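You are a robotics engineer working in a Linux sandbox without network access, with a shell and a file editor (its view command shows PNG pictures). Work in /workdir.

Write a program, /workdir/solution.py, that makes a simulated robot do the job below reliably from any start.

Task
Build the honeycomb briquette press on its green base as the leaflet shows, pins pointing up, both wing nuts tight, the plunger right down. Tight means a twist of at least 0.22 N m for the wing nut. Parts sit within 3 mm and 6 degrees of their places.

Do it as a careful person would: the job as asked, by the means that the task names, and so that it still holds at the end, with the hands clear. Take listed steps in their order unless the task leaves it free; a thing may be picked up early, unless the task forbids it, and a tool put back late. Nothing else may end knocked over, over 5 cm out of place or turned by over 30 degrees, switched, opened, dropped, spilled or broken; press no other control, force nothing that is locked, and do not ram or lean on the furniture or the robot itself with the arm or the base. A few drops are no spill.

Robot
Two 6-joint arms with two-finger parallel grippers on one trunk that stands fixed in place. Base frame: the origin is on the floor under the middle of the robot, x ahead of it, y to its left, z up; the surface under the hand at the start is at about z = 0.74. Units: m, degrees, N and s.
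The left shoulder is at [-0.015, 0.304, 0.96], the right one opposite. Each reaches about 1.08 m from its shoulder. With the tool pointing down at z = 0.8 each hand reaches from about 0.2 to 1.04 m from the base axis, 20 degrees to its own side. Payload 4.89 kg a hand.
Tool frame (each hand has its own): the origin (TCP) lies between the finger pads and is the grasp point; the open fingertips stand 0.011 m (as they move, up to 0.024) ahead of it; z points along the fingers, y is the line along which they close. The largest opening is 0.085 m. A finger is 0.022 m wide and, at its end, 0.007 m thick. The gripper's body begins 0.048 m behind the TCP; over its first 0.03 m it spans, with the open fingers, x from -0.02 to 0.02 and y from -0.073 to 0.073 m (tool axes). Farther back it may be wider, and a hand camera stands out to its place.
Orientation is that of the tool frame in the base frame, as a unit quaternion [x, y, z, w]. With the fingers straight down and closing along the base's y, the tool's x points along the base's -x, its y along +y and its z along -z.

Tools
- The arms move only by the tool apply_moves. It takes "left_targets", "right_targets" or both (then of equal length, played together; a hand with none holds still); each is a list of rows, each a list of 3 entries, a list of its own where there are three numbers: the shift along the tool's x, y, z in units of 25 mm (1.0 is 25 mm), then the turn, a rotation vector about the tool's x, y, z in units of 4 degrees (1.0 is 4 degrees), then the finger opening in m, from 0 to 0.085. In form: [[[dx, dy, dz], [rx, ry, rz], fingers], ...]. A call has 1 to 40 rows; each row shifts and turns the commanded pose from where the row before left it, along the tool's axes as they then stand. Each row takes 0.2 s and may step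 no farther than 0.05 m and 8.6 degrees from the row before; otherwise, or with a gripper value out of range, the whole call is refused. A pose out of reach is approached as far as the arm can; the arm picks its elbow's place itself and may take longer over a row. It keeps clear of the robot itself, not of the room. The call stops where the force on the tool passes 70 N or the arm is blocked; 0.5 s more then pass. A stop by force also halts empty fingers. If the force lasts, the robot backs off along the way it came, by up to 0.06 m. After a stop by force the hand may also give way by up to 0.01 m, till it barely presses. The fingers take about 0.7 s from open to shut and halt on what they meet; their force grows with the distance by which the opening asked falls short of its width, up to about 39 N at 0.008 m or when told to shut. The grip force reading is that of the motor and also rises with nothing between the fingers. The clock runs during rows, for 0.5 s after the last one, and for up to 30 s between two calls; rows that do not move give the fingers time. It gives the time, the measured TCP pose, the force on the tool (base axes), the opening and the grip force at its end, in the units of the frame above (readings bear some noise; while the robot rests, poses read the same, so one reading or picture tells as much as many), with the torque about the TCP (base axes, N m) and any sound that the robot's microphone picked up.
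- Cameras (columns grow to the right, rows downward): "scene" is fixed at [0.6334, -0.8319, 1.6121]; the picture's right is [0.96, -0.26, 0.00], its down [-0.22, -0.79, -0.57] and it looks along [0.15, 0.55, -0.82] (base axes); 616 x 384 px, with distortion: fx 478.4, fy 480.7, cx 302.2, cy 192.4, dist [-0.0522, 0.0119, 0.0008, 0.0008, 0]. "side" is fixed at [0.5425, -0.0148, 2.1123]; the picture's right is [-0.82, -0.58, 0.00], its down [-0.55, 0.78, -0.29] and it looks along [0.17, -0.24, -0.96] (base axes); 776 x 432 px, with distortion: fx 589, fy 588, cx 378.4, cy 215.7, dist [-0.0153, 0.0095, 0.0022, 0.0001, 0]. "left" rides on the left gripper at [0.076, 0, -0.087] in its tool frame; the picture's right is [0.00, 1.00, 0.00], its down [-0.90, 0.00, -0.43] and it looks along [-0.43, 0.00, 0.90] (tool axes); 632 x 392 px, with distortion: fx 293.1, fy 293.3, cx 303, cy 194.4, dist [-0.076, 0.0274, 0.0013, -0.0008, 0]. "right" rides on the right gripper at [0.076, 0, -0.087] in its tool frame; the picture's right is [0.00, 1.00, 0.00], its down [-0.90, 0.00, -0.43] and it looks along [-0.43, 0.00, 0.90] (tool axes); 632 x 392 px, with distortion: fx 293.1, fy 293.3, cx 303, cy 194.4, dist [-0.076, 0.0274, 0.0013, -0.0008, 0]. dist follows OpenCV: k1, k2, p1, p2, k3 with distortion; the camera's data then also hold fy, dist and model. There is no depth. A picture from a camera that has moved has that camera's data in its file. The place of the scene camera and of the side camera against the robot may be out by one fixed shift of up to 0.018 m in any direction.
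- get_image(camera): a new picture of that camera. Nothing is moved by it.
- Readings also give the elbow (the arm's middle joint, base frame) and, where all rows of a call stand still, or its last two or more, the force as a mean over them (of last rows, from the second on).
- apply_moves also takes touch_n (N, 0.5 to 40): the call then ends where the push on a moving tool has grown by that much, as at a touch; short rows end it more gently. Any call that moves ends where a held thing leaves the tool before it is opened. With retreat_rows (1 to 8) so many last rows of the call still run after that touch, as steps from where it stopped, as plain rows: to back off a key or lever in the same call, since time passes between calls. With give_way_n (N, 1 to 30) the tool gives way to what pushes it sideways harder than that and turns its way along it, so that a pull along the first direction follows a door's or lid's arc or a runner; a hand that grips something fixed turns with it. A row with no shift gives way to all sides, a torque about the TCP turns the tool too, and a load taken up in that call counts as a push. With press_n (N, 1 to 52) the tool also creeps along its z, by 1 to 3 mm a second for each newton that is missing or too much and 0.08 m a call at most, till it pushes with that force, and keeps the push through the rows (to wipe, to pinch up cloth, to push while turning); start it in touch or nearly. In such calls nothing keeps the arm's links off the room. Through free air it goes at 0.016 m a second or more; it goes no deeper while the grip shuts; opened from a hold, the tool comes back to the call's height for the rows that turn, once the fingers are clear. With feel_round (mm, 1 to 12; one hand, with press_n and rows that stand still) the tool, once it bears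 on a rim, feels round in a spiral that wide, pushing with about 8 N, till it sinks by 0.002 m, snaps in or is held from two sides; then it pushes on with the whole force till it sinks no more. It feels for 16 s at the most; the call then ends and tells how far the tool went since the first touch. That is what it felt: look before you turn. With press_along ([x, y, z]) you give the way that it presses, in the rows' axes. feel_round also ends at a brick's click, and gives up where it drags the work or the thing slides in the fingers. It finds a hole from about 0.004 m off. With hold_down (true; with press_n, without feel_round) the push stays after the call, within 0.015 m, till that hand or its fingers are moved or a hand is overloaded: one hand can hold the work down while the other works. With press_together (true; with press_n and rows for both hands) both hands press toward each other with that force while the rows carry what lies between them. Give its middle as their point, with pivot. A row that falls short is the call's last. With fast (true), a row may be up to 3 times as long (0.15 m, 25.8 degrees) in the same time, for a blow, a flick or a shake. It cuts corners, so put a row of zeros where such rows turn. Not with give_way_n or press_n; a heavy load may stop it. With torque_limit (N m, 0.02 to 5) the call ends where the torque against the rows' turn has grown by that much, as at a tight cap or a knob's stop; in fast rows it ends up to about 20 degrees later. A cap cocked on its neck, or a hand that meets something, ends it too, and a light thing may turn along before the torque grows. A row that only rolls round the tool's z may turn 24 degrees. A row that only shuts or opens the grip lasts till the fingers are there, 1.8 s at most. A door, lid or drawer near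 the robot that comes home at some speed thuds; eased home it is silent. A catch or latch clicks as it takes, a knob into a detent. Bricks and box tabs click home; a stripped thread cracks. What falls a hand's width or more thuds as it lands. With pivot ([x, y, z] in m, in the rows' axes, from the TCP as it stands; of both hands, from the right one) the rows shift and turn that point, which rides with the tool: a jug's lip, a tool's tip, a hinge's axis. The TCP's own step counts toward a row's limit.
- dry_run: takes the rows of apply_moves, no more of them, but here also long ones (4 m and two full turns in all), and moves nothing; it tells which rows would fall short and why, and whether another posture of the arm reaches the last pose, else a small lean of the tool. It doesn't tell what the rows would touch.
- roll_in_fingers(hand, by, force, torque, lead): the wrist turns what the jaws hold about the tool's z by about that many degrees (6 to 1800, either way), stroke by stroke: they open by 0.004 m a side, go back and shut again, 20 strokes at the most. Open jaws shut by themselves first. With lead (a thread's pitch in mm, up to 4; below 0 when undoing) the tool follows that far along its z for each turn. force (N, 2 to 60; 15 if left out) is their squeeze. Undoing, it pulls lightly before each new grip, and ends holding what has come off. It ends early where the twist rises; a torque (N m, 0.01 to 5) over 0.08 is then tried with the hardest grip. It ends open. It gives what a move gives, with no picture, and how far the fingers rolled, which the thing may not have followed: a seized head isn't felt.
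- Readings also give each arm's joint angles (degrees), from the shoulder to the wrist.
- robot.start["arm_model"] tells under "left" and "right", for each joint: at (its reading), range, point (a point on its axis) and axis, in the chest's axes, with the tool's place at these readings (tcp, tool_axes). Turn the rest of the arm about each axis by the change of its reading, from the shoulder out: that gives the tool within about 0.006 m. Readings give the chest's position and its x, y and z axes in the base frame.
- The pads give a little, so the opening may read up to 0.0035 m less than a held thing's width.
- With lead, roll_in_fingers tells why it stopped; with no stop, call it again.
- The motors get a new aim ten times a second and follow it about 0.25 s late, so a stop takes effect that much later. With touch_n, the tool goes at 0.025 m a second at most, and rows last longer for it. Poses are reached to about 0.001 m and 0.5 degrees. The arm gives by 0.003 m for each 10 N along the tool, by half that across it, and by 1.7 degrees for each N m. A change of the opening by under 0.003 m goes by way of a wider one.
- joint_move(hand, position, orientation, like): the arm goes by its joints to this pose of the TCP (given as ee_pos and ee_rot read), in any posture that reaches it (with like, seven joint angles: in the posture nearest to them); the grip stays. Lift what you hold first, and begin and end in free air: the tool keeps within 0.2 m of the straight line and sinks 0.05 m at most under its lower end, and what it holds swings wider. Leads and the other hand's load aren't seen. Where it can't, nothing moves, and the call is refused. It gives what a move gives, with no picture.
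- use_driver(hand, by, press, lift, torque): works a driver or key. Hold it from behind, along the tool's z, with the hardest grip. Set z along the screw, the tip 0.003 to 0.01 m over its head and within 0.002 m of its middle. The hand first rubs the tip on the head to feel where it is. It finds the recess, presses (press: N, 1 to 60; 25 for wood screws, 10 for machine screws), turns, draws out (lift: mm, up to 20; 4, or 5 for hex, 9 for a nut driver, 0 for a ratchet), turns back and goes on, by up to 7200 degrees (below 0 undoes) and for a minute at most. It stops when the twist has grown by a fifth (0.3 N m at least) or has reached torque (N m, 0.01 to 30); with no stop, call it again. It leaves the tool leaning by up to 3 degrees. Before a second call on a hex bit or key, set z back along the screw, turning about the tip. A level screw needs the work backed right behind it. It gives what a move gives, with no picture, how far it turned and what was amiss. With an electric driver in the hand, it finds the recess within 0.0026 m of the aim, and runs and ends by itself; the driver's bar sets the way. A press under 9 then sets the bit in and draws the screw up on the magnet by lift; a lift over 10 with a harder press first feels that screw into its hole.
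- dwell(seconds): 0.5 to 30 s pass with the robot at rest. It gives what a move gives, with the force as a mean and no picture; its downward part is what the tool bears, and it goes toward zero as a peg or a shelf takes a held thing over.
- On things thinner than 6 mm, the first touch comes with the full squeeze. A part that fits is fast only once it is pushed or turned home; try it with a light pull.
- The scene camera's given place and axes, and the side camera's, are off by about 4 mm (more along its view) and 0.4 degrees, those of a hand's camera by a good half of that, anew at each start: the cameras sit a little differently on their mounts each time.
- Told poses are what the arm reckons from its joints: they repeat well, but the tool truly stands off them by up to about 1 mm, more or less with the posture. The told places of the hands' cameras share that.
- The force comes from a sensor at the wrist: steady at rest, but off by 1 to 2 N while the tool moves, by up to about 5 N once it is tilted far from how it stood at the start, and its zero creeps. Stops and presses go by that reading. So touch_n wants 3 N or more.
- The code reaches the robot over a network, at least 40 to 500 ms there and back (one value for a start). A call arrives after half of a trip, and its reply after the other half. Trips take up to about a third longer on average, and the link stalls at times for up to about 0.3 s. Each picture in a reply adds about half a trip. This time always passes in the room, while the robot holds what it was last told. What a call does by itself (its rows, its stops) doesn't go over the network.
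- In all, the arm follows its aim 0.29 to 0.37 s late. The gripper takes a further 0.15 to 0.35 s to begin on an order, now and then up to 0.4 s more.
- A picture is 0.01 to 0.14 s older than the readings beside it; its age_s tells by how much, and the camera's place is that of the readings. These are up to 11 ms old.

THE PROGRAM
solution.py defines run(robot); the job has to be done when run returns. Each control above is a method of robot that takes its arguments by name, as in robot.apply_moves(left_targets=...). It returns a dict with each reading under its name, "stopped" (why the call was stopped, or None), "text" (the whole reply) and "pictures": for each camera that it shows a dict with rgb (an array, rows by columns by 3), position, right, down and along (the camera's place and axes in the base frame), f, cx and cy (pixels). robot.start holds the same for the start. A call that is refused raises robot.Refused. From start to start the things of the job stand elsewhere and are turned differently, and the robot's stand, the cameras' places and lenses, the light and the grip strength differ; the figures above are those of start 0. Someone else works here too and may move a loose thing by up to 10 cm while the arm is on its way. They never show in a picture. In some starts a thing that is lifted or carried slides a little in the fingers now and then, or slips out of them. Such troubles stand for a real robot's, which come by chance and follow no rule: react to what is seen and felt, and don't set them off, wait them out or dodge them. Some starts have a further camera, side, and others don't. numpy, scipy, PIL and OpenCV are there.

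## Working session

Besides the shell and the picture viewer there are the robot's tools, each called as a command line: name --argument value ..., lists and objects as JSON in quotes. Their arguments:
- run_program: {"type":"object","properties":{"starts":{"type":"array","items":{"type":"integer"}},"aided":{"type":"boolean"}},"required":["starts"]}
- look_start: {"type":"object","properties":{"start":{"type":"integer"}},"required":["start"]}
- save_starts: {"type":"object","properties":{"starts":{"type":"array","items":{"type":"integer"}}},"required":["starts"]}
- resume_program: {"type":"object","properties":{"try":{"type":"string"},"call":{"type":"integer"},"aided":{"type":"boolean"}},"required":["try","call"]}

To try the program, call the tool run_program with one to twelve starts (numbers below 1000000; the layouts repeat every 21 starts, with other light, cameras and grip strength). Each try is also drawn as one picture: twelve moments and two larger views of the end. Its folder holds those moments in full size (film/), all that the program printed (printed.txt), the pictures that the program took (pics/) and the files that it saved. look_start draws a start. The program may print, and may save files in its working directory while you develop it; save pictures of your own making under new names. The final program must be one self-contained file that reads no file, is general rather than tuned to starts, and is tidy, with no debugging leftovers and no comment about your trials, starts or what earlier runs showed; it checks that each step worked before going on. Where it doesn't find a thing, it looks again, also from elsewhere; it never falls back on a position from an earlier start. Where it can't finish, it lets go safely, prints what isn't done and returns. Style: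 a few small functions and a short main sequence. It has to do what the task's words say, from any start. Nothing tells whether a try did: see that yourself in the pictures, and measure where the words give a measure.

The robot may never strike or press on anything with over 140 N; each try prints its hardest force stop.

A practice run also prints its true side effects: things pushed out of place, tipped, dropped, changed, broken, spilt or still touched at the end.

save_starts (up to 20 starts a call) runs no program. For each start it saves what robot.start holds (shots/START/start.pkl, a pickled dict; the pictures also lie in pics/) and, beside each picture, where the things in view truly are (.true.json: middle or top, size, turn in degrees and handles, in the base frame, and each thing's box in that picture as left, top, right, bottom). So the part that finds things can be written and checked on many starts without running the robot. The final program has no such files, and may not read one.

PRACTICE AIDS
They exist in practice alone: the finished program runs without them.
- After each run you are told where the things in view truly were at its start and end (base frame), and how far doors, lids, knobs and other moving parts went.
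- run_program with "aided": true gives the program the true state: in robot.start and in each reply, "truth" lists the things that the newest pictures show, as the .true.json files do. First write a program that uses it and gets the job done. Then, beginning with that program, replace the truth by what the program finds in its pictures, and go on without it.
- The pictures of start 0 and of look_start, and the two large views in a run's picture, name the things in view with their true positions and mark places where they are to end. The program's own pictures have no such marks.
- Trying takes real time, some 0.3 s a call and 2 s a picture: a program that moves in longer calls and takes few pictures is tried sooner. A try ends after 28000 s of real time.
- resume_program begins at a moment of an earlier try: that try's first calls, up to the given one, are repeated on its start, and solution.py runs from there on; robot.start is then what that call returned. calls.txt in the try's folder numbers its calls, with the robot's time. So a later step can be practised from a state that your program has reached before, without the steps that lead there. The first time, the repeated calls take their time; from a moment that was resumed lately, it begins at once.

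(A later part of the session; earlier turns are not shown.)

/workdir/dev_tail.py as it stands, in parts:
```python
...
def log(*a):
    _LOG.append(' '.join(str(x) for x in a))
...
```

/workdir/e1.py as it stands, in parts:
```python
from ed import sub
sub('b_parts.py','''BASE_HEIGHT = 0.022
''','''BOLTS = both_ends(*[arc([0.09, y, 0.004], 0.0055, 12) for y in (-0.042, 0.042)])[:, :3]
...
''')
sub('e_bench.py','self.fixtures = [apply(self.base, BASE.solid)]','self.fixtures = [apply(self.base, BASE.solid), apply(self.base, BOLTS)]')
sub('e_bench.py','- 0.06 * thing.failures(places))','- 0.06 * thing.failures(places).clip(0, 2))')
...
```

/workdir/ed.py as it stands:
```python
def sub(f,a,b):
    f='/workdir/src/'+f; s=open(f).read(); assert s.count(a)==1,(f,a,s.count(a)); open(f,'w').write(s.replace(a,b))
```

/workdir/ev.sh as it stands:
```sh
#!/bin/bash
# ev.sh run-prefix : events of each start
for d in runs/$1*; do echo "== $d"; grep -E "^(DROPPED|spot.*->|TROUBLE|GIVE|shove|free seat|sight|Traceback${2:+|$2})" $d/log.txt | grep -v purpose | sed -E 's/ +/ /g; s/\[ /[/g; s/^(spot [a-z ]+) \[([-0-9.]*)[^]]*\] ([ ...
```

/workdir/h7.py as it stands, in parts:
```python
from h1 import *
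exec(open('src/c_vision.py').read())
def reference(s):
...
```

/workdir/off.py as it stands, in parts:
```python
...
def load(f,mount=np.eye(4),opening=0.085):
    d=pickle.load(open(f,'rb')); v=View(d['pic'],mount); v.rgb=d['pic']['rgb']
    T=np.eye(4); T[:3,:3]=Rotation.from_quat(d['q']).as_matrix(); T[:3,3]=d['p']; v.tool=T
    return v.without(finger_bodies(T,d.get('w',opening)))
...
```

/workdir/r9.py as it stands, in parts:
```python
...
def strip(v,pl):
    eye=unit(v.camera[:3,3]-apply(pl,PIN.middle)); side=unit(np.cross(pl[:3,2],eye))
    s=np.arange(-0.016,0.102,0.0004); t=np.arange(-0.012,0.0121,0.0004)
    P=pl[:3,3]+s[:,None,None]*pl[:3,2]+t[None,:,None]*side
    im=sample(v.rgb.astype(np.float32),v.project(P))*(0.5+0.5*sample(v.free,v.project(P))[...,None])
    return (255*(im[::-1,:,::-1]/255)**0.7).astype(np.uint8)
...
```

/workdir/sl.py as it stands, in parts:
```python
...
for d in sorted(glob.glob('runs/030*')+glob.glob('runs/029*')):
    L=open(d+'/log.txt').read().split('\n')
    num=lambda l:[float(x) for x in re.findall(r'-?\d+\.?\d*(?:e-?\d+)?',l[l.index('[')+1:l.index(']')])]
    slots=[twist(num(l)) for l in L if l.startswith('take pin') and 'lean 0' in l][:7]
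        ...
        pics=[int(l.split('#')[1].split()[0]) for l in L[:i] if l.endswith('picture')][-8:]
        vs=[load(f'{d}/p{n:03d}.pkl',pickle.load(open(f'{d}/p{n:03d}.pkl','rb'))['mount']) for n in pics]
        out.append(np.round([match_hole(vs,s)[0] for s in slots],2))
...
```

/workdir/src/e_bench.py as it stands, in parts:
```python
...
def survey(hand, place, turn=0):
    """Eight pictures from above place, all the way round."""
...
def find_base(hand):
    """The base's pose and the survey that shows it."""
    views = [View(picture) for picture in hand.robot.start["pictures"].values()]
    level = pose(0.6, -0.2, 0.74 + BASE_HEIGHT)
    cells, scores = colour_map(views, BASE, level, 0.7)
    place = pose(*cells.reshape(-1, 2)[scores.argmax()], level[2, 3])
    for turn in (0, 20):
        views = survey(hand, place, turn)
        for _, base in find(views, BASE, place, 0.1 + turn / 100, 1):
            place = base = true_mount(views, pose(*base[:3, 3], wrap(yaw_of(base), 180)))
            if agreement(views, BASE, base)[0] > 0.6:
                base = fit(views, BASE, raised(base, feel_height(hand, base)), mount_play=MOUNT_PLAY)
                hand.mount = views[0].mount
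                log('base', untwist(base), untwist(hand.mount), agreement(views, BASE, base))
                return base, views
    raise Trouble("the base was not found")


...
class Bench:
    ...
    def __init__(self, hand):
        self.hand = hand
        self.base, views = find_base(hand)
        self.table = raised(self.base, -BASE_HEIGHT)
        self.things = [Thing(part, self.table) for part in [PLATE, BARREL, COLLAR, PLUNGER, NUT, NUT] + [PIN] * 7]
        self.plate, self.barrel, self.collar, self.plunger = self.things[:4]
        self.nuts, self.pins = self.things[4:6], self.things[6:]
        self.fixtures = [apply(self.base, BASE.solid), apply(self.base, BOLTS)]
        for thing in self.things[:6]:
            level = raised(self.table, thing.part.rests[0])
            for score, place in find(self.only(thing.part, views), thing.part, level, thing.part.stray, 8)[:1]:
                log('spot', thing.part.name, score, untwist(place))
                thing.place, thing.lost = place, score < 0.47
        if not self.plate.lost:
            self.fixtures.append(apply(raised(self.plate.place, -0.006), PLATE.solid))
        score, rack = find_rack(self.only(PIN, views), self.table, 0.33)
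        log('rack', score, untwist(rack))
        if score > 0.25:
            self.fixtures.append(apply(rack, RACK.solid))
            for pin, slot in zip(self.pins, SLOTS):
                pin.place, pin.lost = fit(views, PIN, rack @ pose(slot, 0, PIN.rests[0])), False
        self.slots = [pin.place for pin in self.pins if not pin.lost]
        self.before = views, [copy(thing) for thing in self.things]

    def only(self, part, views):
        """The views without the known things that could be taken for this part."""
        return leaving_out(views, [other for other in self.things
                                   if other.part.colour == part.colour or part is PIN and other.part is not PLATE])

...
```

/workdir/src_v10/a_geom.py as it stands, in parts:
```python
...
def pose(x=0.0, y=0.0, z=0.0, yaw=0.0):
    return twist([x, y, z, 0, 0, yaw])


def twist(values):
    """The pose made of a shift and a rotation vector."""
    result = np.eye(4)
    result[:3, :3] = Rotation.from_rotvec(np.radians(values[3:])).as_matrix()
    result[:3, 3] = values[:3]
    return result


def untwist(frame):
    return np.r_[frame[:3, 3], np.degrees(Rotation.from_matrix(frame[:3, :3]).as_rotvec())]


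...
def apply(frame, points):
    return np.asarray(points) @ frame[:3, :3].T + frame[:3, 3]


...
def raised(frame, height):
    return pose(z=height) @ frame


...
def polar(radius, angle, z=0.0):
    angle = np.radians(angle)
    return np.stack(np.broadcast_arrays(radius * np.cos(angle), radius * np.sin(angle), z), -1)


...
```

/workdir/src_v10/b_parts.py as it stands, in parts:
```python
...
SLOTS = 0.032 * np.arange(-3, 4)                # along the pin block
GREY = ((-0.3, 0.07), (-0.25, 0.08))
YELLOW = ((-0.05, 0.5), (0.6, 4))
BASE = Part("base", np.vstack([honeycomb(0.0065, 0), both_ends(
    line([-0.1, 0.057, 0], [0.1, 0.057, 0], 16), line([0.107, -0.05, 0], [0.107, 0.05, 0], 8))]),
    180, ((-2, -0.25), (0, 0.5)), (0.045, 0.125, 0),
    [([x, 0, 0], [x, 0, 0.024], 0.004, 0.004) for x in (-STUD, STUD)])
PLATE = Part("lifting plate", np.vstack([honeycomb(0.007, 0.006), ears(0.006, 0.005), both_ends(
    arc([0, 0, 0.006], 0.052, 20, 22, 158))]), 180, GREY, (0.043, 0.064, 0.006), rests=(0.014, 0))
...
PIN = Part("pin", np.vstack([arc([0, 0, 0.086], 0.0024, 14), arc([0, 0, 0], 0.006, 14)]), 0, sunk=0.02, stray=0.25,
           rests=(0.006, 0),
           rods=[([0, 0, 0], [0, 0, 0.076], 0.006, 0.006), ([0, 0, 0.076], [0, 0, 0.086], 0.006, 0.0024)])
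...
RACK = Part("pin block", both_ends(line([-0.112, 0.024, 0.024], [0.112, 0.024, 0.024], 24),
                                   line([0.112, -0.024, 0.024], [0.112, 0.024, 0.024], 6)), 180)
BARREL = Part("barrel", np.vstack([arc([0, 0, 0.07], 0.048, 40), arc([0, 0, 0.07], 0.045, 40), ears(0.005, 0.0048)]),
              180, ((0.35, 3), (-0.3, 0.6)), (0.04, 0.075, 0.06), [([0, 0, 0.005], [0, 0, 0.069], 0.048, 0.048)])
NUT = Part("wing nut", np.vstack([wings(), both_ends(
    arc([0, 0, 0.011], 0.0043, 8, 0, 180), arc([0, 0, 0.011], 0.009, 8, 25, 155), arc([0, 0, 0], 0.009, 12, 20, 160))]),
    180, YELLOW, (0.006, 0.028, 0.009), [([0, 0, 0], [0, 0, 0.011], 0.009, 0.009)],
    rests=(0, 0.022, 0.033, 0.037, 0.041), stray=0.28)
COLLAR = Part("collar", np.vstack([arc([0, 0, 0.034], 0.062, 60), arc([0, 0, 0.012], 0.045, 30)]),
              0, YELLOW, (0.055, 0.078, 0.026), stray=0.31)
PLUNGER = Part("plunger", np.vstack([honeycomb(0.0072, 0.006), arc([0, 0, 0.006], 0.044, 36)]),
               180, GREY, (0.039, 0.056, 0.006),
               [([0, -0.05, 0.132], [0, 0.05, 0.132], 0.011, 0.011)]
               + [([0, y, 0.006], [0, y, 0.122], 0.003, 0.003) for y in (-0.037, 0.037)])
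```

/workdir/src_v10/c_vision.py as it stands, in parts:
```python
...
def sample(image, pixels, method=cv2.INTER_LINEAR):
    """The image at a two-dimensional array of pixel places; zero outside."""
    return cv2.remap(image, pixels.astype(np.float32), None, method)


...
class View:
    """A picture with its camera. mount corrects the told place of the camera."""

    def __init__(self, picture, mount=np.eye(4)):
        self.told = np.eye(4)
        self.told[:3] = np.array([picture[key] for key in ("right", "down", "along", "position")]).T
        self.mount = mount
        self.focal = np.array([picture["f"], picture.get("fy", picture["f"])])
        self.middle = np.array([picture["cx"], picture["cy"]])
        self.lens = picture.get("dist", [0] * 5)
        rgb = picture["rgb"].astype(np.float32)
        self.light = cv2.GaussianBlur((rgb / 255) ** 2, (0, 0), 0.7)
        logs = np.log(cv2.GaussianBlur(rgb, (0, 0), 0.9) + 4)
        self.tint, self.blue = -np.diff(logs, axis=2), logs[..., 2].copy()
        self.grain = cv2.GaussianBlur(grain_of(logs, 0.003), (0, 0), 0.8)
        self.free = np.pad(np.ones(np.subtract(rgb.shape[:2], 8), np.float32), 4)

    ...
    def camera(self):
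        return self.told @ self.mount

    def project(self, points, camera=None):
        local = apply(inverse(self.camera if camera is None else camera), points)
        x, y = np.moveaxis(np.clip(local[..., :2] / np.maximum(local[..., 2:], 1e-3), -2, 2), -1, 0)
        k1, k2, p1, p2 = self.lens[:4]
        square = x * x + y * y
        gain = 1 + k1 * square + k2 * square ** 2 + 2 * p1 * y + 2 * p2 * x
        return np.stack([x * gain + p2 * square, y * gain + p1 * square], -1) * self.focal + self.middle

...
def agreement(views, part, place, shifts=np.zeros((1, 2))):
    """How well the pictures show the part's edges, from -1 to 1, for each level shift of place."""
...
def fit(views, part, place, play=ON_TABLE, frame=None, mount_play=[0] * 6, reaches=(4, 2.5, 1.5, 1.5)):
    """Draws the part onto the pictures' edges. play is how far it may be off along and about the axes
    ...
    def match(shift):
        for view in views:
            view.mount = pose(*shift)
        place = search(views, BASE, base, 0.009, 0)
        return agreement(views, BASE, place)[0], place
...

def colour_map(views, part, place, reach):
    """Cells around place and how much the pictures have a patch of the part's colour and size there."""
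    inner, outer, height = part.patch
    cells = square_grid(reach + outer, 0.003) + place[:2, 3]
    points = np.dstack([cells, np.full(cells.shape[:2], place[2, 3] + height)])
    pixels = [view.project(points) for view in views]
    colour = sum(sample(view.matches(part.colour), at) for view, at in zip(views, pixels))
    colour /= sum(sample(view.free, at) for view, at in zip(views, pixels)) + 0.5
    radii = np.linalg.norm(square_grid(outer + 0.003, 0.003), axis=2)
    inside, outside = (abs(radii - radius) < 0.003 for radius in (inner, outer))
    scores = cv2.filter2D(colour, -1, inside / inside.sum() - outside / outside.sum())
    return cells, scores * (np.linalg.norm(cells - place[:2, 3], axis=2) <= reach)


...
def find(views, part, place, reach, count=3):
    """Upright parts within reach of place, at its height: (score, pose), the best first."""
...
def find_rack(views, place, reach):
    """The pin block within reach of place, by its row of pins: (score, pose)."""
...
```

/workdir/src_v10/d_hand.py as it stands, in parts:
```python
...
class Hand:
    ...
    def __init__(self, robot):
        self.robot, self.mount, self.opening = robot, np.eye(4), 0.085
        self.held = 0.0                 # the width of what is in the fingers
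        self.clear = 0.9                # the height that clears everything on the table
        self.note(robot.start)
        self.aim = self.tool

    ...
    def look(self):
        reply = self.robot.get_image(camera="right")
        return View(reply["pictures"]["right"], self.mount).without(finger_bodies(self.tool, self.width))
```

View /workdir/v/a.png

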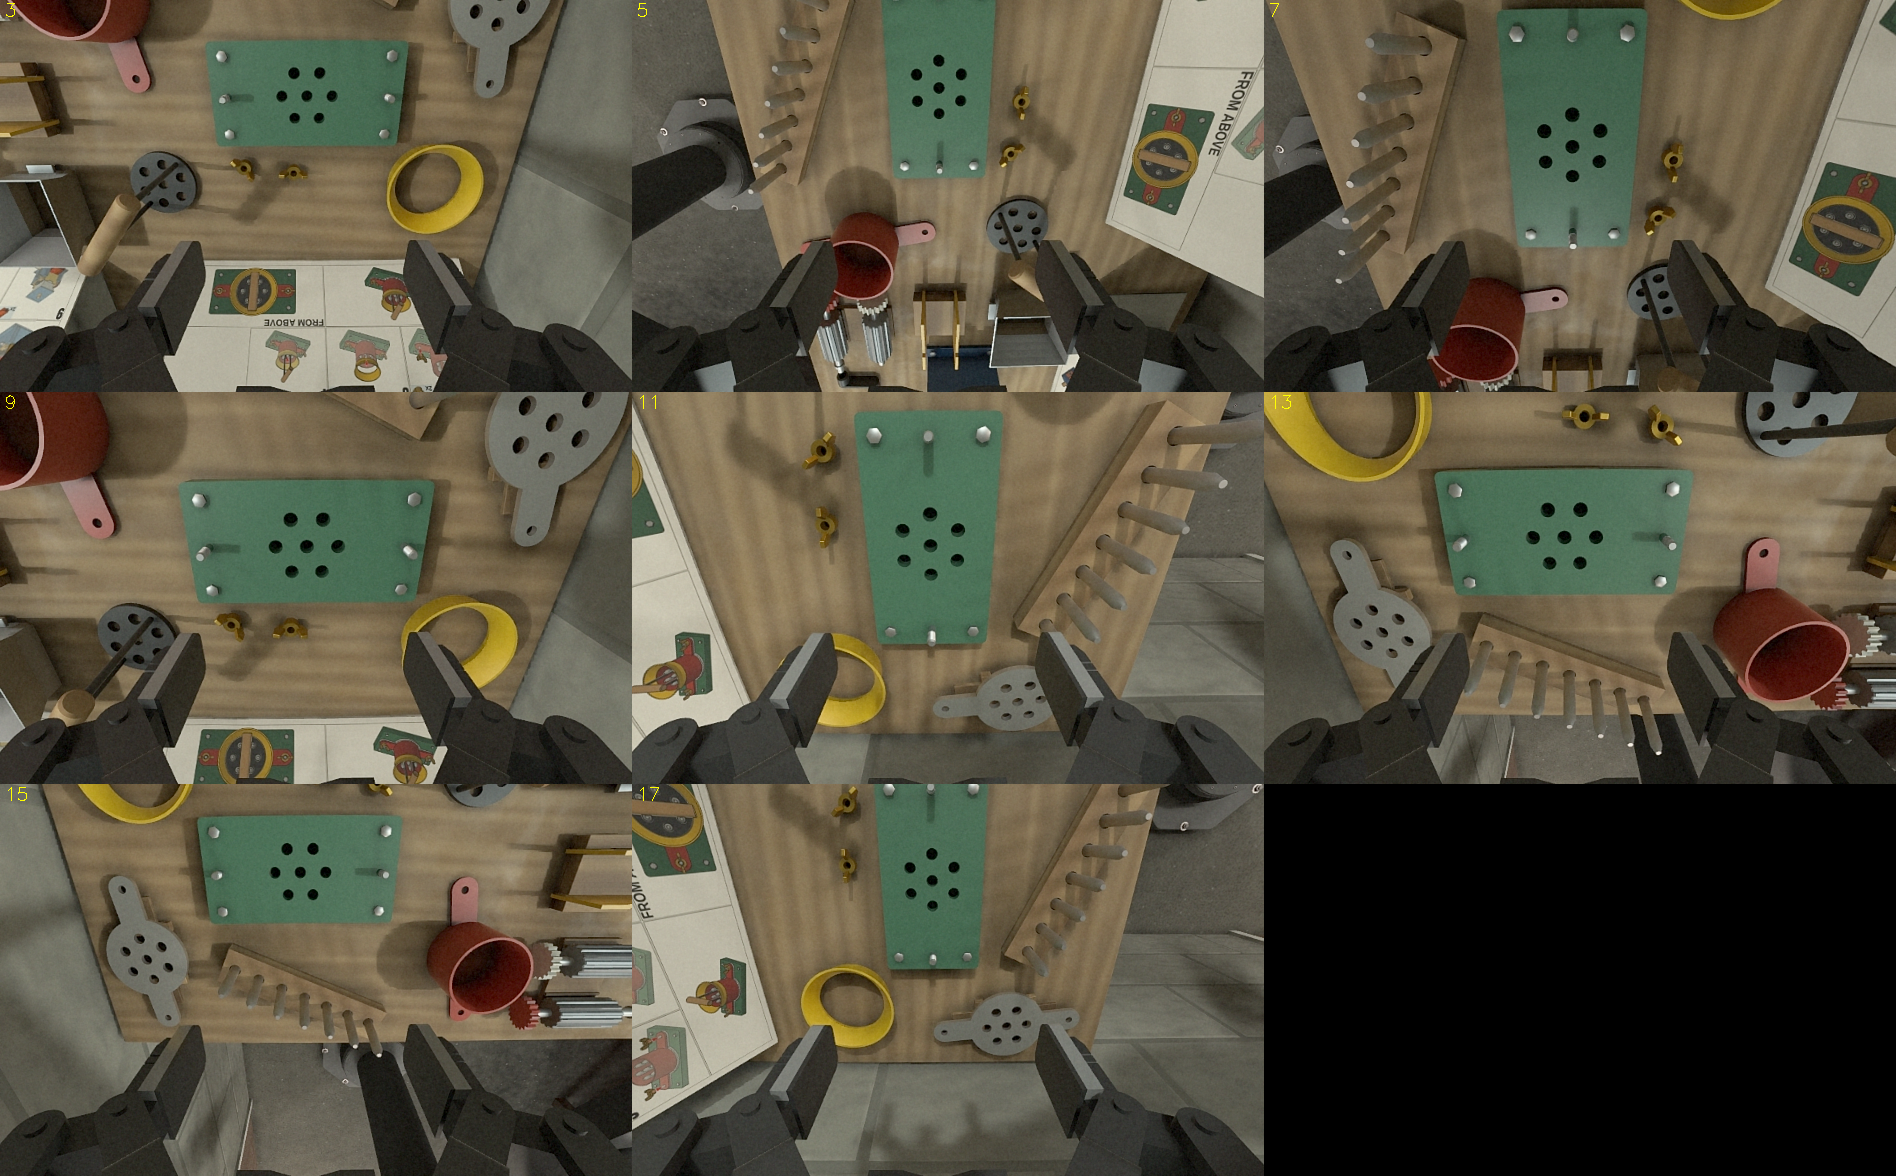

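```bash
cd /workdir && ls runs | wc -l && cat truth.py && cat > tint.py <<'E'
import sys,re,glob,os
from off import *
num=lambda l:[float(x) for x in re.findall(r'-?\d+\.?\d*(?:e-?\d+)?',l[l.index('[')+1:l.index(']')])]
seen=set()
for d in sorted(glob.glob('runs/03*')+glob.glob('runs/02*')+glob.glob('runs/01*'),reverse=True):
    if not os.path.exists(d+'/log.txt'): continue
    st=d.split('start')[-1]
    if st in seen or not st.isdigit(): continue
    L=open(d+'/log.txt').read().split('\n')
    try:
        pics=[int(l.split('#')[1].split()[0]) for l in L if l.endswith('picture')][:8]
        vs=[load(f'{d}/p{n:03d}.pkl') for n in pics]
        g=lambda k:twist(num([l for l in L if l.startswith(k)][0]))
        base,plate,barrel,collar,plunger=[g(k) for k in ('base','spot lifting','spot barrel','spot collar','spot plunger')]
    except Exception as e: continue
    seen.add(st)
    if st=='59': plate=pose(0.88,-0.163,0.754,-39)
    def med(T,r,z):
        P=apply(T,polar(r,np.arange(0,360,5),z)); o=[]
        for v in vs:
            u=v.project(P)[None]; m=sample(v.free,u)[0]>0.99; o.append(sample(v.tint,u)[0][m])
        return np.median(np.vstack(o),0)
    allm=np.median(np.vstack([v.tint[v.free>0][::50] for v in vs]),0)
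    fing=np.median(np.vstack([v.tint[4:-4,4:-4][v.free[4:-4,4:-4]==0][::20] for v in vs]),0)
    f=lambda a:'%5.2f %5.2f'%tuple(a)
    print('%3s'%st,'plate',f(med(plate,0.043,0.006)),'plung',f(med(plunger,0.04,0.006)),'base',f(med(base,0.045,0)),'table',f(med(base,0.13,-0.022)),'barrel',f(med(barrel,0.04,0.06)),'collar',f(med(collar,0.055,0.026)),'fing',f(fing),'sc %.2f %.2f'%tuple(float([l for l in L if l.startswith(k)][0].split('[')[0].split()[-1]) for k in ('spot lifting','spot plunger')))
E
OMP_NUM_THREADS=1 python3 tint.py > o1.txt; sort -k4 -n o1.txt | cut -c1-170
```

```text
112
import json,glob
def truth(s):
    T=[]
    for f in glob.glob(f'/workdir/shots/{s}/pics/*.true.json'):
        for t in json.load(open(f))['things']:
            if not any(t['name']==u['name'] and t['centre']==u['centre'] for u in T): T.append(t)
    return T
if __name__=='__main__':
    names=set()
    for s in range(20):
        T=truth(s); names|={t['name'] for t in T}
    print(names)
    for n in ['lifting plate','red press barrel','yellow filling collar','black plunger','wing nut']:
        print(n)
        for s in range(20):
            print('  ',s,[(t['centre'],t['yaw'],t['tilt']) for t in truth(s) if t['name']==n])
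    for s in range(20):
        P=sorted([(t['centre'],t['yaw']) for t in truth(s) if t['name']=='core pin'])
        print(s,len(P),P[0],P[-1])
 48 plate -0.11 -0.08 plung -0.13 -0.12 base -0.60  0.12 table  0.08  0.17 barrel  1.22  0.20 collar  0.13  1.19 fing -0.07 -0.05 sc 0.75 0.75
 42 plate -0.12 -0.07 plung -0.14 -0.11 base -0.60  0.14 table  0.07  0.20 barrel  1.01  0.16 collar  0.12  1.23 fing -0.09 -0.04 sc 0.77 0.82
  2 plate -0.10 -0.05 plung -0.13 -0.10 base -0.58  0.15 table  0.09  0.21 barrel  1.24  0.23 collar  0.14  1.28 fing -0.07 -0.02 sc 0.75 0.80
  8 plate -0.12 -0.04 plung -0.14 -0.09 base -0.59  0.16 table  0.08  0.23 barrel  1.10  0.20 collar  0.12  1.37 fing -0.08  0.00 sc 0.77 0.80
  9 plate -0.14 -0.04 plung -0.16 -0.08 base -0.60  0.16 table  0.06  0.23 barrel  1.17  0.25 collar  0.11  1.32 fing -0.11  0.00 sc 0.77 0.79
 28 plate -0.13 -0.04 plung -0.17 -0.08 base -0.61  0.16 table  0.06  0.22 barrel  1.03  0.24 collar  0.11  1.31 fing -0.10  0.00 sc 0.74 0.78
 37 plate -0.06 -0.04 plung -0.07 -0.08 base -0.53  0.16 table  0.14  0.23 barrel  1.37  0.21 collar  0.19  1.26 fing -0.02  0.00 sc 0.73 0.79
 39 plate -0.12 -0.04 plung -0.14 -0.07 base -0.60  0.16 table  0.07  0.22 barrel  1.20  0.23 collar  0.13  1.26 fing -0.09 -0.01 sc 0.69 0.78
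  3 plate -0.10 -0.03 plung -0.12 -0.06 base -0.57  0.17 table  0.09  0.23 barrel  1.24  0.23 collar  0.14  1.32 fing -0.07  0.02 sc 0.79 0.72
 20 plate -0.11 -0.03 plung -0.13 -0.06 base -0.58  0.17 table  0.09  0.23 barrel  1.15  0.31 collar  0.13  1.33 fing -0.07  0.02 sc 0.75 0.76
 24 plate -0.07 -0.03 plung -0.09 -0.07 base -0.54  0.16 table  0.11  0.23 barrel  1.23  0.28 collar  0.16  1.25 fing -0.04  0.01 sc 0.79 0.73
 25 plate -0.12 -0.03 plung -0.13 -0.06 base -0.60  0.17 table  0.07  0.23 barrel  1.09  0.20 collar  0.12  1.28 fing -0.09  0.00 sc 0.79 0.79
 27 plate -0.11 -0.03 plung -0.12 -0.05 base -0.58  0.18 table  0.08  0.24 barrel  1.12  0.22 collar  0.13  1.28 fing -0.08  0.01 sc 0.75 0.75
 41 plate -0.09 -0.03 plung -0.10 -0.06 base -0.56  0.17 table  0.10  0.23 barrel  1.10  0.23 collar  0.15  1.27 fing -0.05  0.00 sc 0.75 0.76
 43 plate -0.11 -0.03 plung -0.13 -0.08 base -0.59  0.16 table  0.08  0.22 barrel  1.12  0.27 collar  0.13  1.18 fing -0.08 -0.00 sc 0.69 0.78
 53 plate -0.11 -0.03 plung -0.15 -0.07 base -0.60  0.18 table  0.08  0.24 barrel  1.09  0.23 collar  0.13  1.35 fing -0.08  0.02 sc 0.75 0.79
  6 plate -0.09 -0.02 plung -0.12 -0.05 base -0.54  0.17 table  0.09  0.25 barrel  0.95  0.25 collar  0.17  1.64 fing -0.07  0.02 sc 0.78 0.78
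 21 plate -0.12 -0.02 plung -0.15 -0.06 base -0.60  0.17 table  0.07  0.24 barrel  1.12  0.23 collar  0.12  1.33 fing -0.09  0.01 sc 0.79 0.81
 26 plate -0.12 -0.02 plung -0.16 -0.07 base -0.59  0.17 table  0.06  0.23 barrel  1.16  0.28 collar  0.11  1.26 fing -0.09  0.02 sc 0.77 0.80
 31 plate -0.09 -0.02 plung -0.10 -0.04 base -0.56  0.18 table  0.10  0.25 barrel  1.16  0.22 collar  0.15  1.25 fing -0.05  0.02 sc 0.78 0.79
 33 plate -0.08 -0.02 plung -0.10 -0.06 base -0.55  0.18 table  0.11  0.24 barrel  1.22  0.23 collar  0.15  1.22 fing -0.04  0.02 sc 0.79 0.75
 46 plate -0.10 -0.02 plung -0.12 -0.06 base -0.59  0.19 table  0.09  0.25 barrel  1.22  0.26 collar  0.14  1.34 fing -0.06  0.03 sc 0.79 0.79
 55 plate -0.06 -0.02 plung -0.09 -0.05 base -0.53  0.18 table  0.13  0.24 barrel  1.18  0.30 collar  0.18  1.29 fing -0.02  0.03 sc 0.76 0.76
 56 plate -0.10 -0.02 plung -0.10 -0.05 base -0.57  0.18 table  0.10  0.24 barrel  1.21  0.26 collar  0.14  1.23 fing -0.06  0.02 sc 0.77 0.75
 34 plate -0.10 -0.01 plung -0.12 -0.04 base -0.56  0.19 table  0.09  0.25 barrel  1.00  0.18 collar  0.14  1.22 fing -0.08  0.03 sc 0.76 0.75
 35 plate -0.07 -0.01 plung -0.10 -0.04 base -0.55  0.19 table  0.11  0.26 barrel  1.18  0.25 collar  0.16  1.32 fing -0.03  0.04 sc 0.78 0.76
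 40 plate -0.06 -0.01 plung -0.11 -0.05 base -0.55  0.19 table  0.12  0.25 barrel  1.16  0.25 collar  0.17  1.33 fing -0.03  0.03 sc 0.70 0.81
 50 plate -0.06 -0.01 plung -0.10 -0.05 base -0.53  0.20 table  0.13  0.27 barrel  1.20  0.30 collar  0.17  1.40 fing -0.02  0.04 sc 0.78 0.81
  4 plate -0.01  0.00 plung -0.02 -0.03 base -0.48  0.21 table  0.19  0.28 barrel  1.33  0.23 collar  0.23  1.32 fing  0.05  0.05 sc 0.80 0.78
  5 plate -0.07  0.00 plung -0.10 -0.05 base -0.54  0.19 table  0.12  0.26 barrel  1.26  0.23 collar  0.17  1.35 fing -0.03  0.04 sc 0.77 0.78
  7 plate -0.09  0.00 plung -0.12 -0.05 base -0.56  0.20 table  0.10  0.27 barrel  1.19  0.23 collar  0.15  1.31 fing -0.05  0.05 sc 0.75 0.78
 45 plate -0.08 -0.00 plung -0.11 -0.04 base -0.56  0.20 table  0.11  0.26 barrel  1.33  0.29 collar  0.16  1.35 fing -0.04  0.05 sc 0.80 0.73
 54 plate -0.05  0.00 plung -0.06 -0.03 base -0.53  0.20 table  0.15  0.27 barrel  1.29  0.22 collar  0.19  1.24 fing -0.01  0.04 sc 0.80 0.75
 58 plate -0.07 -0.00 plung -0.09 -0.03 base -0.55  0.19 table  0.12  0.26 barrel  1.23  0.32 collar  0.16  1.23 fing -0.04  0.04 sc 0.75 0.79
 61 plate -0.10 -0.00 plung -0.15 -0.05 base -0.58  0.19 table  0.08  0.25 barrel  1.06  0.30 collar  0.13  1.22 fing -0.07  0.03 sc 0.70 0.79
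 13 plate -0.08  0.01 plung -0.09 -0.03 base -0.55  0.21 table  0.11  0.27 barrel  1.10  0.31 collar  0.15  1.19 fing -0.04  0.05 sc 0.75 0.72
 44 plate -0.07  0.01 plung -0.12 -0.05 base -0.55  0.21 table  0.12  0.27 barrel  1.21  0.31 collar  0.17  1.44 fing -0.03  0.05 sc 0.77 0.81
  0 plate -0.11  0.02 plung -0.14 -0.04 base -0.58  0.21 table  0.09  0.28 barrel  1.07  0.34 collar  0.13  1.35 fing -0.07  0.06 sc 0.79 0.82
  1 plate -0.06  0.02 plung -0.11 -0.05 base -0.54  0.20 table  0.12  0.26 barrel  1.02  0.38 collar  0.17  1.38 fing -0.02  0.06 sc 0.71 0.80
 30 plate -0.04  0.02 plung -0.06 -0.01 base -0.52  0.22 table  0.15  0.29 barrel  1.31  0.33 collar  0.19  1.33 fing -0.00  0.07 sc 0.79 0.77
 32 plate -0.10  0.02 plung -0.13 -0.03 base -0.58  0.22 table  0.09  0.28 barrel  1.30  0.28 collar  0.14  1.40 fing -0.07  0.07 sc 0.75 0.79
 36 plate -0.08  0.02 plung -0.11 -0.03 base -0.55  0.22 table  0.11  0.28 barrel  1.07  0.32 collar  0.14  1.27 fing -0.04  0.07 sc 0.78 0.81
 47 plate -0.09  0.02 plung -0.10 -0.01 base -0.56  0.22 table  0.10  0.28 barrel  1.12  0.34 collar  0.14  1.27 fing -0.05  0.06 sc 0.78 0.78
 49 plate -0.10  0.02 plung -0.14 -0.04 base -0.57  0.20 table  0.08  0.27 barrel  1.10  0.36 collar  0.13  1.35 fing -0.07  0.06 sc 0.74 0.80
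 51 plate -0.06  0.02 plung -0.07 -0.00 base -0.54  0.22 table  0.13  0.28 barrel  1.28  0.32 collar  0.17  1.23 fing -0.03  0.06 sc 0.80 0.78
 52 plate -0.09  0.02 plung -0.12 -0.02 base -0.57  0.22 table  0.10  0.29 barrel  1.11  0.33 collar  0.14  1.28 fing -0.06  0.07 sc 0.78 0.79
 60 plate -0.03  0.02 plung -0.05 -0.02 base -0.51  0.22 table  0.16  0.28 barrel  1.23  0.34 collar  0.20  1.28 fing  0.02  0.06 sc 0.72 0.75
 29 plate -0.06  0.03 plung -0.08 -0.00 base -0.53  0.23 table  0.14  0.31 barrel  1.22  0.27 collar  0.20  1.57 fing -0.02  0.08 sc 0.78 0.79
 17 plate -0.04  0.04 plung -0.08 -0.01 base -0.51  0.24 table  0.15  0.31 barrel  1.20  0.28 collar  0.20  1.42 fing  0.00  0.09 sc 0.74 0.78
 23 plate -0.08  0.04 plung -0.11 -0.00 base -0.55  0.24 table  0.11  0.30 barrel  1.12  0.43 collar  0.15  1.23 fing -0.05  0.08 sc 0.76 0.77
 38 plate -0.07  0.04 plung -0.12 -0.02 base -0.55  0.24 table  0.12  0.30 barrel  1.24  0.30 collar  0.17  1.45 fing -0.03  0.08 sc 0.75 0.77
 57 plate -0.03  0.04 plung -0.07 -0.01 base -0.50  0.24 table  0.16  0.30 barrel  1.28  0.34 collar  0.21  1.38 fing  0.01  0.09 sc 0.76 0.82
 22 plate -0.03  0.07 plung -0.06  0.02 base -0.50  0.27 table  0.16  0.33 barrel  1.10  0.42 collar  0.21  1.45 fing  0.02  0.14 sc 0.58 0.77
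 59 plate -0.01  0.12 plung -0.05  0.07 base -0.48  0.32 table  0.18  0.39 barrel  1.32  0.40 collar  0.22  1.52 fing  0.04  0.18 sc 0.16 0.63
```

```bash
cd /workdir && python3 - <<'E'
from ed import sub
sub('b_parts.py','''GREY = (''','''GREEN = (-0.56, 0.19)                           # log(R/G) and log(G/B) of the base in a camera without a cast
GREY = (''')
sub('c_vision.py','''    """A picture with its camera. mount corrects the told place of the camera."""

    def __init__(self, picture, mount=np.eye(4)):''','''    """A picture with its camera. mount corrects the told place of the camera, cast its colours."""

    def __init__(self, picture, mount=np.eye(4), cast=0):''')
sub('c_vision.py','''-np.diff(logs, axis=2), logs''','''-np.diff(logs, axis=2) - cast, logs''')
sub('c_vision.py','''def colour_map(views''','''def balance(views, base):
    """Takes the camera's colour cast, as the base's green shows it, out of the views, and gives it."""
    ring = apply(base, polar(BASE.patch[0], np.arange(0, 360, 5)))[None]
    tints = np.hstack([sample(view.tint, view.project(ring)) for view in views])
    cast = np.median(tints, (0, 1)) - np.float32(GREEN)
    for view in views:
        view.tint -= cast
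    return cast


def colour_map(views''')
sub('d_hand.py','''        self.robot, self.mount, self.opening = robot, np.eye(4), 0.085
''','''        self.robot, self.opening = robot, 0.085
        self.mount, self.cast = np.eye(4), 0
''')
sub('d_hand.py','''View(reply["pictures"]["right"], self.mount)''','''View(reply["pictures"]["right"], self.mount, self.cast)''')
sub('e_bench.py','''                hand.mount = views[0].mount
''','''                hand.mount, hand.cast = views[0].mount, balance(views, base)
''')
sub('e_bench.py','''agreement(views, BASE, base))
''','''agreement(views, BASE, base), hand.cast)
''')
s=open('src/e_bench.py').read()
a=s.index('        for thing in self.things[:6]:'); b=s.index('    def only(self')
s=s[:a]+'''        self.slots = []
        for turn in (0, 20, -20):
            views = survey(hand, self.base, turn) if turn else views
            self.take_stock(views)
            if not any(thing.lost for thing in self.things):
                break
        if not self.plate.lost:
            self.fixtures.append(apply(raised(self.plate.place, -0.006), PLATE.solid))
        self.before = views, [copy(thing) for thing in self.things]

    def take_stock(self, views):
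        """Finds the parts that are not yet known, standing as they are laid out."""
        for thing in [thing for thing in self.things[:6] if thing.lost]:
            level = raised(self.table, thing.part.rests[0])
            for score, place in find(self.only(thing.part, views), thing.part, level, thing.part.stray, 8)[:1]:
                log('spot', thing.part.name, score, untwist(place))
                if score > 0.47:
                    thing.place, thing.lost = place, False
        score, rack = (0, None) if self.slots else find_rack(self.only(PIN, views), self.table, 0.33)
        log('rack', score, score and untwist(rack))
        if score > 0.25:
            self.fixtures.append(apply(rack, RACK.solid))
            self.slots = [fit(views, PIN, rack @ pose(slot, 0, PIN.rests[0])) for slot in SLOTS]
            for pin, slot in zip(self.pins, self.slots):
                pin.place, pin.lost = slot, False

'''+s[b:]
open('src/e_bench.py','w').write(s)
E
cat > wb.py <<'E'
import sys,re,glob,os
from off import *
num=lambda l:[float(x) for x in re.findall(r'-?\d+\.?\d*(?:e-?\d+)?',l[l.index('[')+1:l.index(']')])]
for d in sys.argv[1:]:
    L=open(d+'/log.txt').read().split('\n')
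    pics=[int(l.split('#')[1].split()[0]) for l in L if l.endswith('picture')]
    mount=pickle.load(open(f'{d}/p{pics[9]:03d}.pkl','rb'))['mount']
    vs=[load(f'{d}/p{n:03d}.pkl',mount) for n in pics[:8]]
    base=twist(num([l for l in L if l.startswith('base')][0])); c=balance(vs,base); print(d,c,c.dtype,vs[0].tint.dtype)
    for p in (PLATE,BARREL,COLLAR,PLUNGER,NUT):
        print('   ',p.name,[(round(s,2),untwist(T)[[0,1,5]].round(3).tolist()) for s,T in find(vs,p,raised(base,-0.022+p.rests[0]),p.stray,8)[:3]])
E
OMP_NUM_THREADS=1 python3 wb.py runs/031_start59 runs/030_start48 $(ls -d runs/*_start22 | tail -1); cat o1.txt | wc -l;  grep -h "^rack" runs/02[5-9]*/log.txt runs/03*/log.txt | awk '{printf "%.2f\n",$2}' | sort -n | head -5 | tr '\n' ' '; grep -h "^spot wing nut 0" runs/02[5-9]*/log.txt runs/03*/log.txt | awk '{printf "%.2f\n",$4}' | sort -n | head -5 | tr '\n' ' '; grep -h "^base" runs/02[5-9]*/log.txt runs/03*/log.txt | awk '{print $NF}' | sort | head -3
```

```text
runs/031_start59 [0.0779 0.1255] float32 float32
    lifting plate [(np.float64(0.76), [0.88, -0.163, -38.651]), (np.float64(0.27), [0.758, -0.58, 4.387]), (np.float64(0.26), [1.031, -0.547, 75.486])]
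    barrel [(np.float64(0.74), [0.585, -0.45, -34.076]), (np.float64(0.14), [1.063, -0.493, 41.36]), (np.float64(0.12), [1.095, -0.45, 47.226])]
    collar [(np.float64(0.86), [1.007, -0.342, 0.189]), (np.float64(0.26), [0.937, -0.646, -0.014]), (np.float64(0.22), [0.978, -0.618, 0.013])]
    plunger [(np.float64(0.78), [0.756, -0.59, 4.814]), (np.float64(0.31), [0.883, -0.154, 81.184]), (np.float64(0.23), [1.03, -0.555, 49.916])]
    wing nut [(np.float64(0.7), [0.819, -0.494, -1.885]), (np.float64(0.69), [0.869, -0.454, 41.75]), (np.float64(0.4), [0.996, -0.288, 52.33])]
runs/030_start48 [-0.0395 -0.0727] float32 float32
    lifting plate [(np.float64(0.75), [0.851, -0.159, -43.844]), (np.float64(0.26), [1.006, -0.554, 22.938]), (np.float64(0.26), [0.779, -0.609, 14.679])]
    barrel [(np.float64(0.74), [0.595, -0.472, -41.776]), (np.float64(0.14), [1.061, -0.46, 27.53]), (np.float64(0.13), [1.04, -0.506, 40.799])]
    collar [(np.float64(0.85), [0.993, -0.342, 0.169]), (np.float64(0.27), [0.913, -0.658, 0.014]), (np.float64(0.24), [0.954, -0.631, 0.011])]
    plunger [(np.float64(0.76), [0.78, -0.618, 79.392]), (np.float64(0.22), [1.008, -0.567, 54.313]), (np.float64(0.2), [1.12, -0.239, 79.474])]
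    wing nut [(np.float64(0.69), [0.842, -0.495, 28.045]), (np.float64(0.68), [0.917, -0.437, 11.419]), (np.float64(0.41), [1.002, -0.393, -18.685])]
runs/021_start22 [0.0611 0.0788] float32 float32
    lifting plate [(np.float64(0.71), [0.928, -0.121, -45.078]), (np.float64(0.27), [0.802, -0.54, 35.246]), (np.float64(0.24), [0.989, -0.539, 69.877])]
    barrel [(np.float64(0.72), [0.624, -0.407, -41.951]), (np.float64(0.15), [0.901, -0.583, -31.984]), (np.float64(0.13), [0.912, -0.595, 47.234])]
    collar [(np.float64(0.85), [1.072, -0.267, 0.213]), (np.float64(0.21), [0.881, -0.638, -0.002]), (np.float64(0.13), [1.147, -0.253, -0.006])]
    plunger [(np.float64(0.79), [0.801, -0.549, -27.601]), (np.float64(0.27), [0.932, -0.111, 75.231]), (np.float64(0.21), [0.987, -0.552, 35.164])]
    wing nut [(np.float64(0.7), [0.89, -0.41, -58.891]), (np.float64(0.56), [0.948, -0.333, 36.79]), (np.float64(0.41), [1.054, -0.216, 66.29])]
54
0.43 0.44 0.44 0.44 0.44 0.52 0.59 0.61 0.63 0.63 [0.8046]
[0.804]
[0.8068]
```

```bash
cd /workdir && python3 - <<'E'
import glob,re,collections,numpy as np
D=collections.defaultdict(list)
for f in sorted(glob.glob('runs/029*/log.txt')+glob.glob('runs/03*/log.txt')):
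    st=f.split('/')[1]
    name=None;n=0
    for l in open(f):
        m=re.match(r'(relook|placed|in hand) ([a-z ]+) \[([-0-9. ]+)\]',l)
        if m: D[m[1]+' '+m[2]].append((float(m[3].split()[-1]),st[-2:]))
        if l.startswith('easiest'):
            if name: D['taps '+name].append((-n,st[-2:]))
            name=l.split('[')[0][8:].strip();n=0
        if l.startswith('lowered'): n+=1
    D['taps '+name].append((-n,st[-2:]))
for k in sorted(D): print(k,len(D[k]),' '.join('%.2f(%s)'%x for x in sorted(D[k])[:7]),'med %.2f'%np.median([x[0] for x in D[k]]))
E
./ev.sh 031 LOST | cut -c1-120
```

```text
in hand barrel 28 0.70(53) 0.72(56) 0.73(53) 0.74(52) 0.76(33) 0.76(44) 0.76(45) med 0.78
in hand collar 25 0.67(49) 0.69(35) 0.69(60) 0.70(33) 0.70(45) 0.70(54) 0.71(38) med 0.72
in hand lifting plate 27 0.86(61) 0.87(38) 0.87(40) 0.87(41) 0.87(49) 0.87(50) 0.87(53) med 0.88
in hand pin 175 0.23(47) 0.25(44) 0.29(53) 0.29(54) 0.30(43) 0.31(41) 0.31(53) med 0.45
in hand plunger 31 0.63(41) 0.64(35) 0.64(47) 0.64(53) 0.64(61) 0.65(33) 0.65(47) med 0.67
in hand wing nut 70 0.29(46) 0.30(47) 0.31(38) 0.31(43) 0.32(53) 0.33(41) 0.33(44) med 0.44
placed barrel 28 0.75(53) 0.76(41) 0.77(56) 0.78(46) 0.78(33) 0.78(37) 0.78(43) med 0.80
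placed collar 25 0.64(54) 0.64(33) 0.65(52) 0.66(57) 0.67(51) 0.82(60) 0.82(41) med 0.84
placed lifting plate 27 0.85(35) 0.86(38) 0.86(52) 0.86(61) 0.86(41) 0.86(50) 0.86(58) med 0.87
placed pin 175 0.26(41) 0.26(53) 0.26(41) 0.27(43) 0.28(44) 0.28(53) 0.28(51) med 0.44
placed plunger 30 0.45(47) 0.48(43) 0.48(46) 0.49(51) 0.49(52) 0.49(51) 0.50(33) med 0.52
placed wing nut 70 0.21(33) 0.26(37) 0.28(41) 0.45(54) 0.46(33) 0.47(53) 0.48(51) med 0.53
relook barrel 28 0.63(43) 0.64(53) 0.67(43) 0.79(43) 0.79(50) 0.80(53) 0.81(49) med 0.83
relook collar 26 0.04(46) 0.70(40) 0.71(45) 0.71(55) 0.73(46) 0.73(42) 0.73(56) med 0.76
relook lifting plate 27 0.89(40) 0.89(52) 0.90(40) 0.90(38) 0.90(56) 0.90(53) 0.90(41) med 0.90
relook pin 180 0.21(61) 0.22(41) 0.23(52) 0.25(44) 0.26(47) 0.28(47) 0.28(40) med 0.49
relook plunger 30 0.56(55) 0.57(40) 0.58(35) 0.58(41) 0.58(60) 0.59(52) 0.59(57) med 0.63
relook wing nut 72 0.08(49) 0.35(43) 0.51(41) 0.51(53) 0.52(56) 0.52(53) 0.52(43) med 0.57
taps barrel 28 -11.00(53) -7.00(56) -3.00(43) -3.00(44) -2.00(45) -2.00(50) -1.00(33) med -1.00
taps collar 25 -4.00(33) -2.00(42) -1.00(35) -1.00(37) -1.00(38) -1.00(40) -1.00(41) med -1.00
taps lifting plate 27 -2.00(40) -2.00(41) -2.00(42) -2.00(44) -2.00(47) -2.00(53) -2.00(54) med -1.00
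taps pin 180 -1.00(33) -1.00(33) -1.00(33) -1.00(33) -1.00(33) -1.00(33) -1.00(33) med -1.00
taps plunger 30 -44.00(51) -19.00(33) -8.00(55) -7.00(56) -6.00(37) -3.00(38) -3.00(40) med -1.00
taps wing nut 71 -2.00(44) -2.00(58) -2.00(60) -1.00(33) -1.00(33) -1.00(33) -1.00(35) med -1.00
== runs/031_start50
== runs/031_start51
free seat 0.006 [0.869 -0.459 0.739 0. 0. 134]
TROUBLE pin it slipped out of the fingers
LOST pin [0.754 -0.244 0.784 0.004 0.031 39]
== runs/031_start52
free seat 0.006 [0.899 -0.430 0.741 0. 0. 135 ]
spot lifting plate 0.68 0.71 tilt 3 -> [0.814 -0.374 0.768 -3.540 -1.207 -134 ]
== runs/031_start53
free seat 0.006 [0.891 -0.438 0.740 0. 0. 135]
== runs/031_start54
free seat 0.006 [0.741 -0.501 0.740 0. 0. 134]
== runs/031_start55
== runs/031_start56
free seat 0.006 [0.898 -0.430 0.739 0. 0. 134]
== runs/031_start57
free seat 0.006 [0.926 -0.402 0.740 0. 0. 135]
TROUBLE pin it slipped out of the fingers
LOST pin [0.674 -0.275 0.770 -0.115 -0.345 22]
TROUBLE wing nut it slipped out of the fingers
LOST wing nut [0.907 -0.367 0.805 0.264 -0.338 -10]
spot wing nut 0.61 0.57 tilt 5 -> [0.924 -0.401 0.740 0. 0. -42]
== runs/031_start58
free seat 0.006 [0.905 -0.424 0.740 0. 0. 134]
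== runs/031_start59
free seat 0.006 [0.869 -0.459 0.739 0. 0. 134]
spot lifting plate 0.02 0.16 tilt 78 -> [0.762 -0.591 0.844 97 -23 121]
spot lifting plate 0.04 0.32 tilt 88 -> [0.633 -0.674 0.824 -94 74 123]
spot lifting plate 0.04 0.34 tilt 90 -> [0.515 -0.321 0.832 76 81 -105]
spot lifting plate 0.03 0.43 tilt 55 -> [0.628 -0.677 0.793 -0.008 60 -81]
GIVE UP the lifting plate has fallen over
== runs/031_start60
free seat 0.006 [0.898 -0.432 0.740 0. 0. 134]
free seat 0.006 [0.841 -0.488 0.740 0. 0. 134]
== runs/031_start61
free seat 0.006 [0.870 -0.459 0.740 0. 0. 135]
TROUBLE pin it slipped out of the fingers
LOST pin [0.832 -0.354 0.784 0.179 0.013 -74]
spot pin 0.6 0.43 tilt 1 -> [0.752 -0.327 0.740 0. 0. 0.940]
TROUBLE pin it slipped out of the fingers
LOST pin [0.701 -0.224 0.783 -0.235 -0.006 47]
TROUBLE pin it slipped out of the fingers
LOST pin [0.649 -0.324 0.784 0.209 0.143 114]
```

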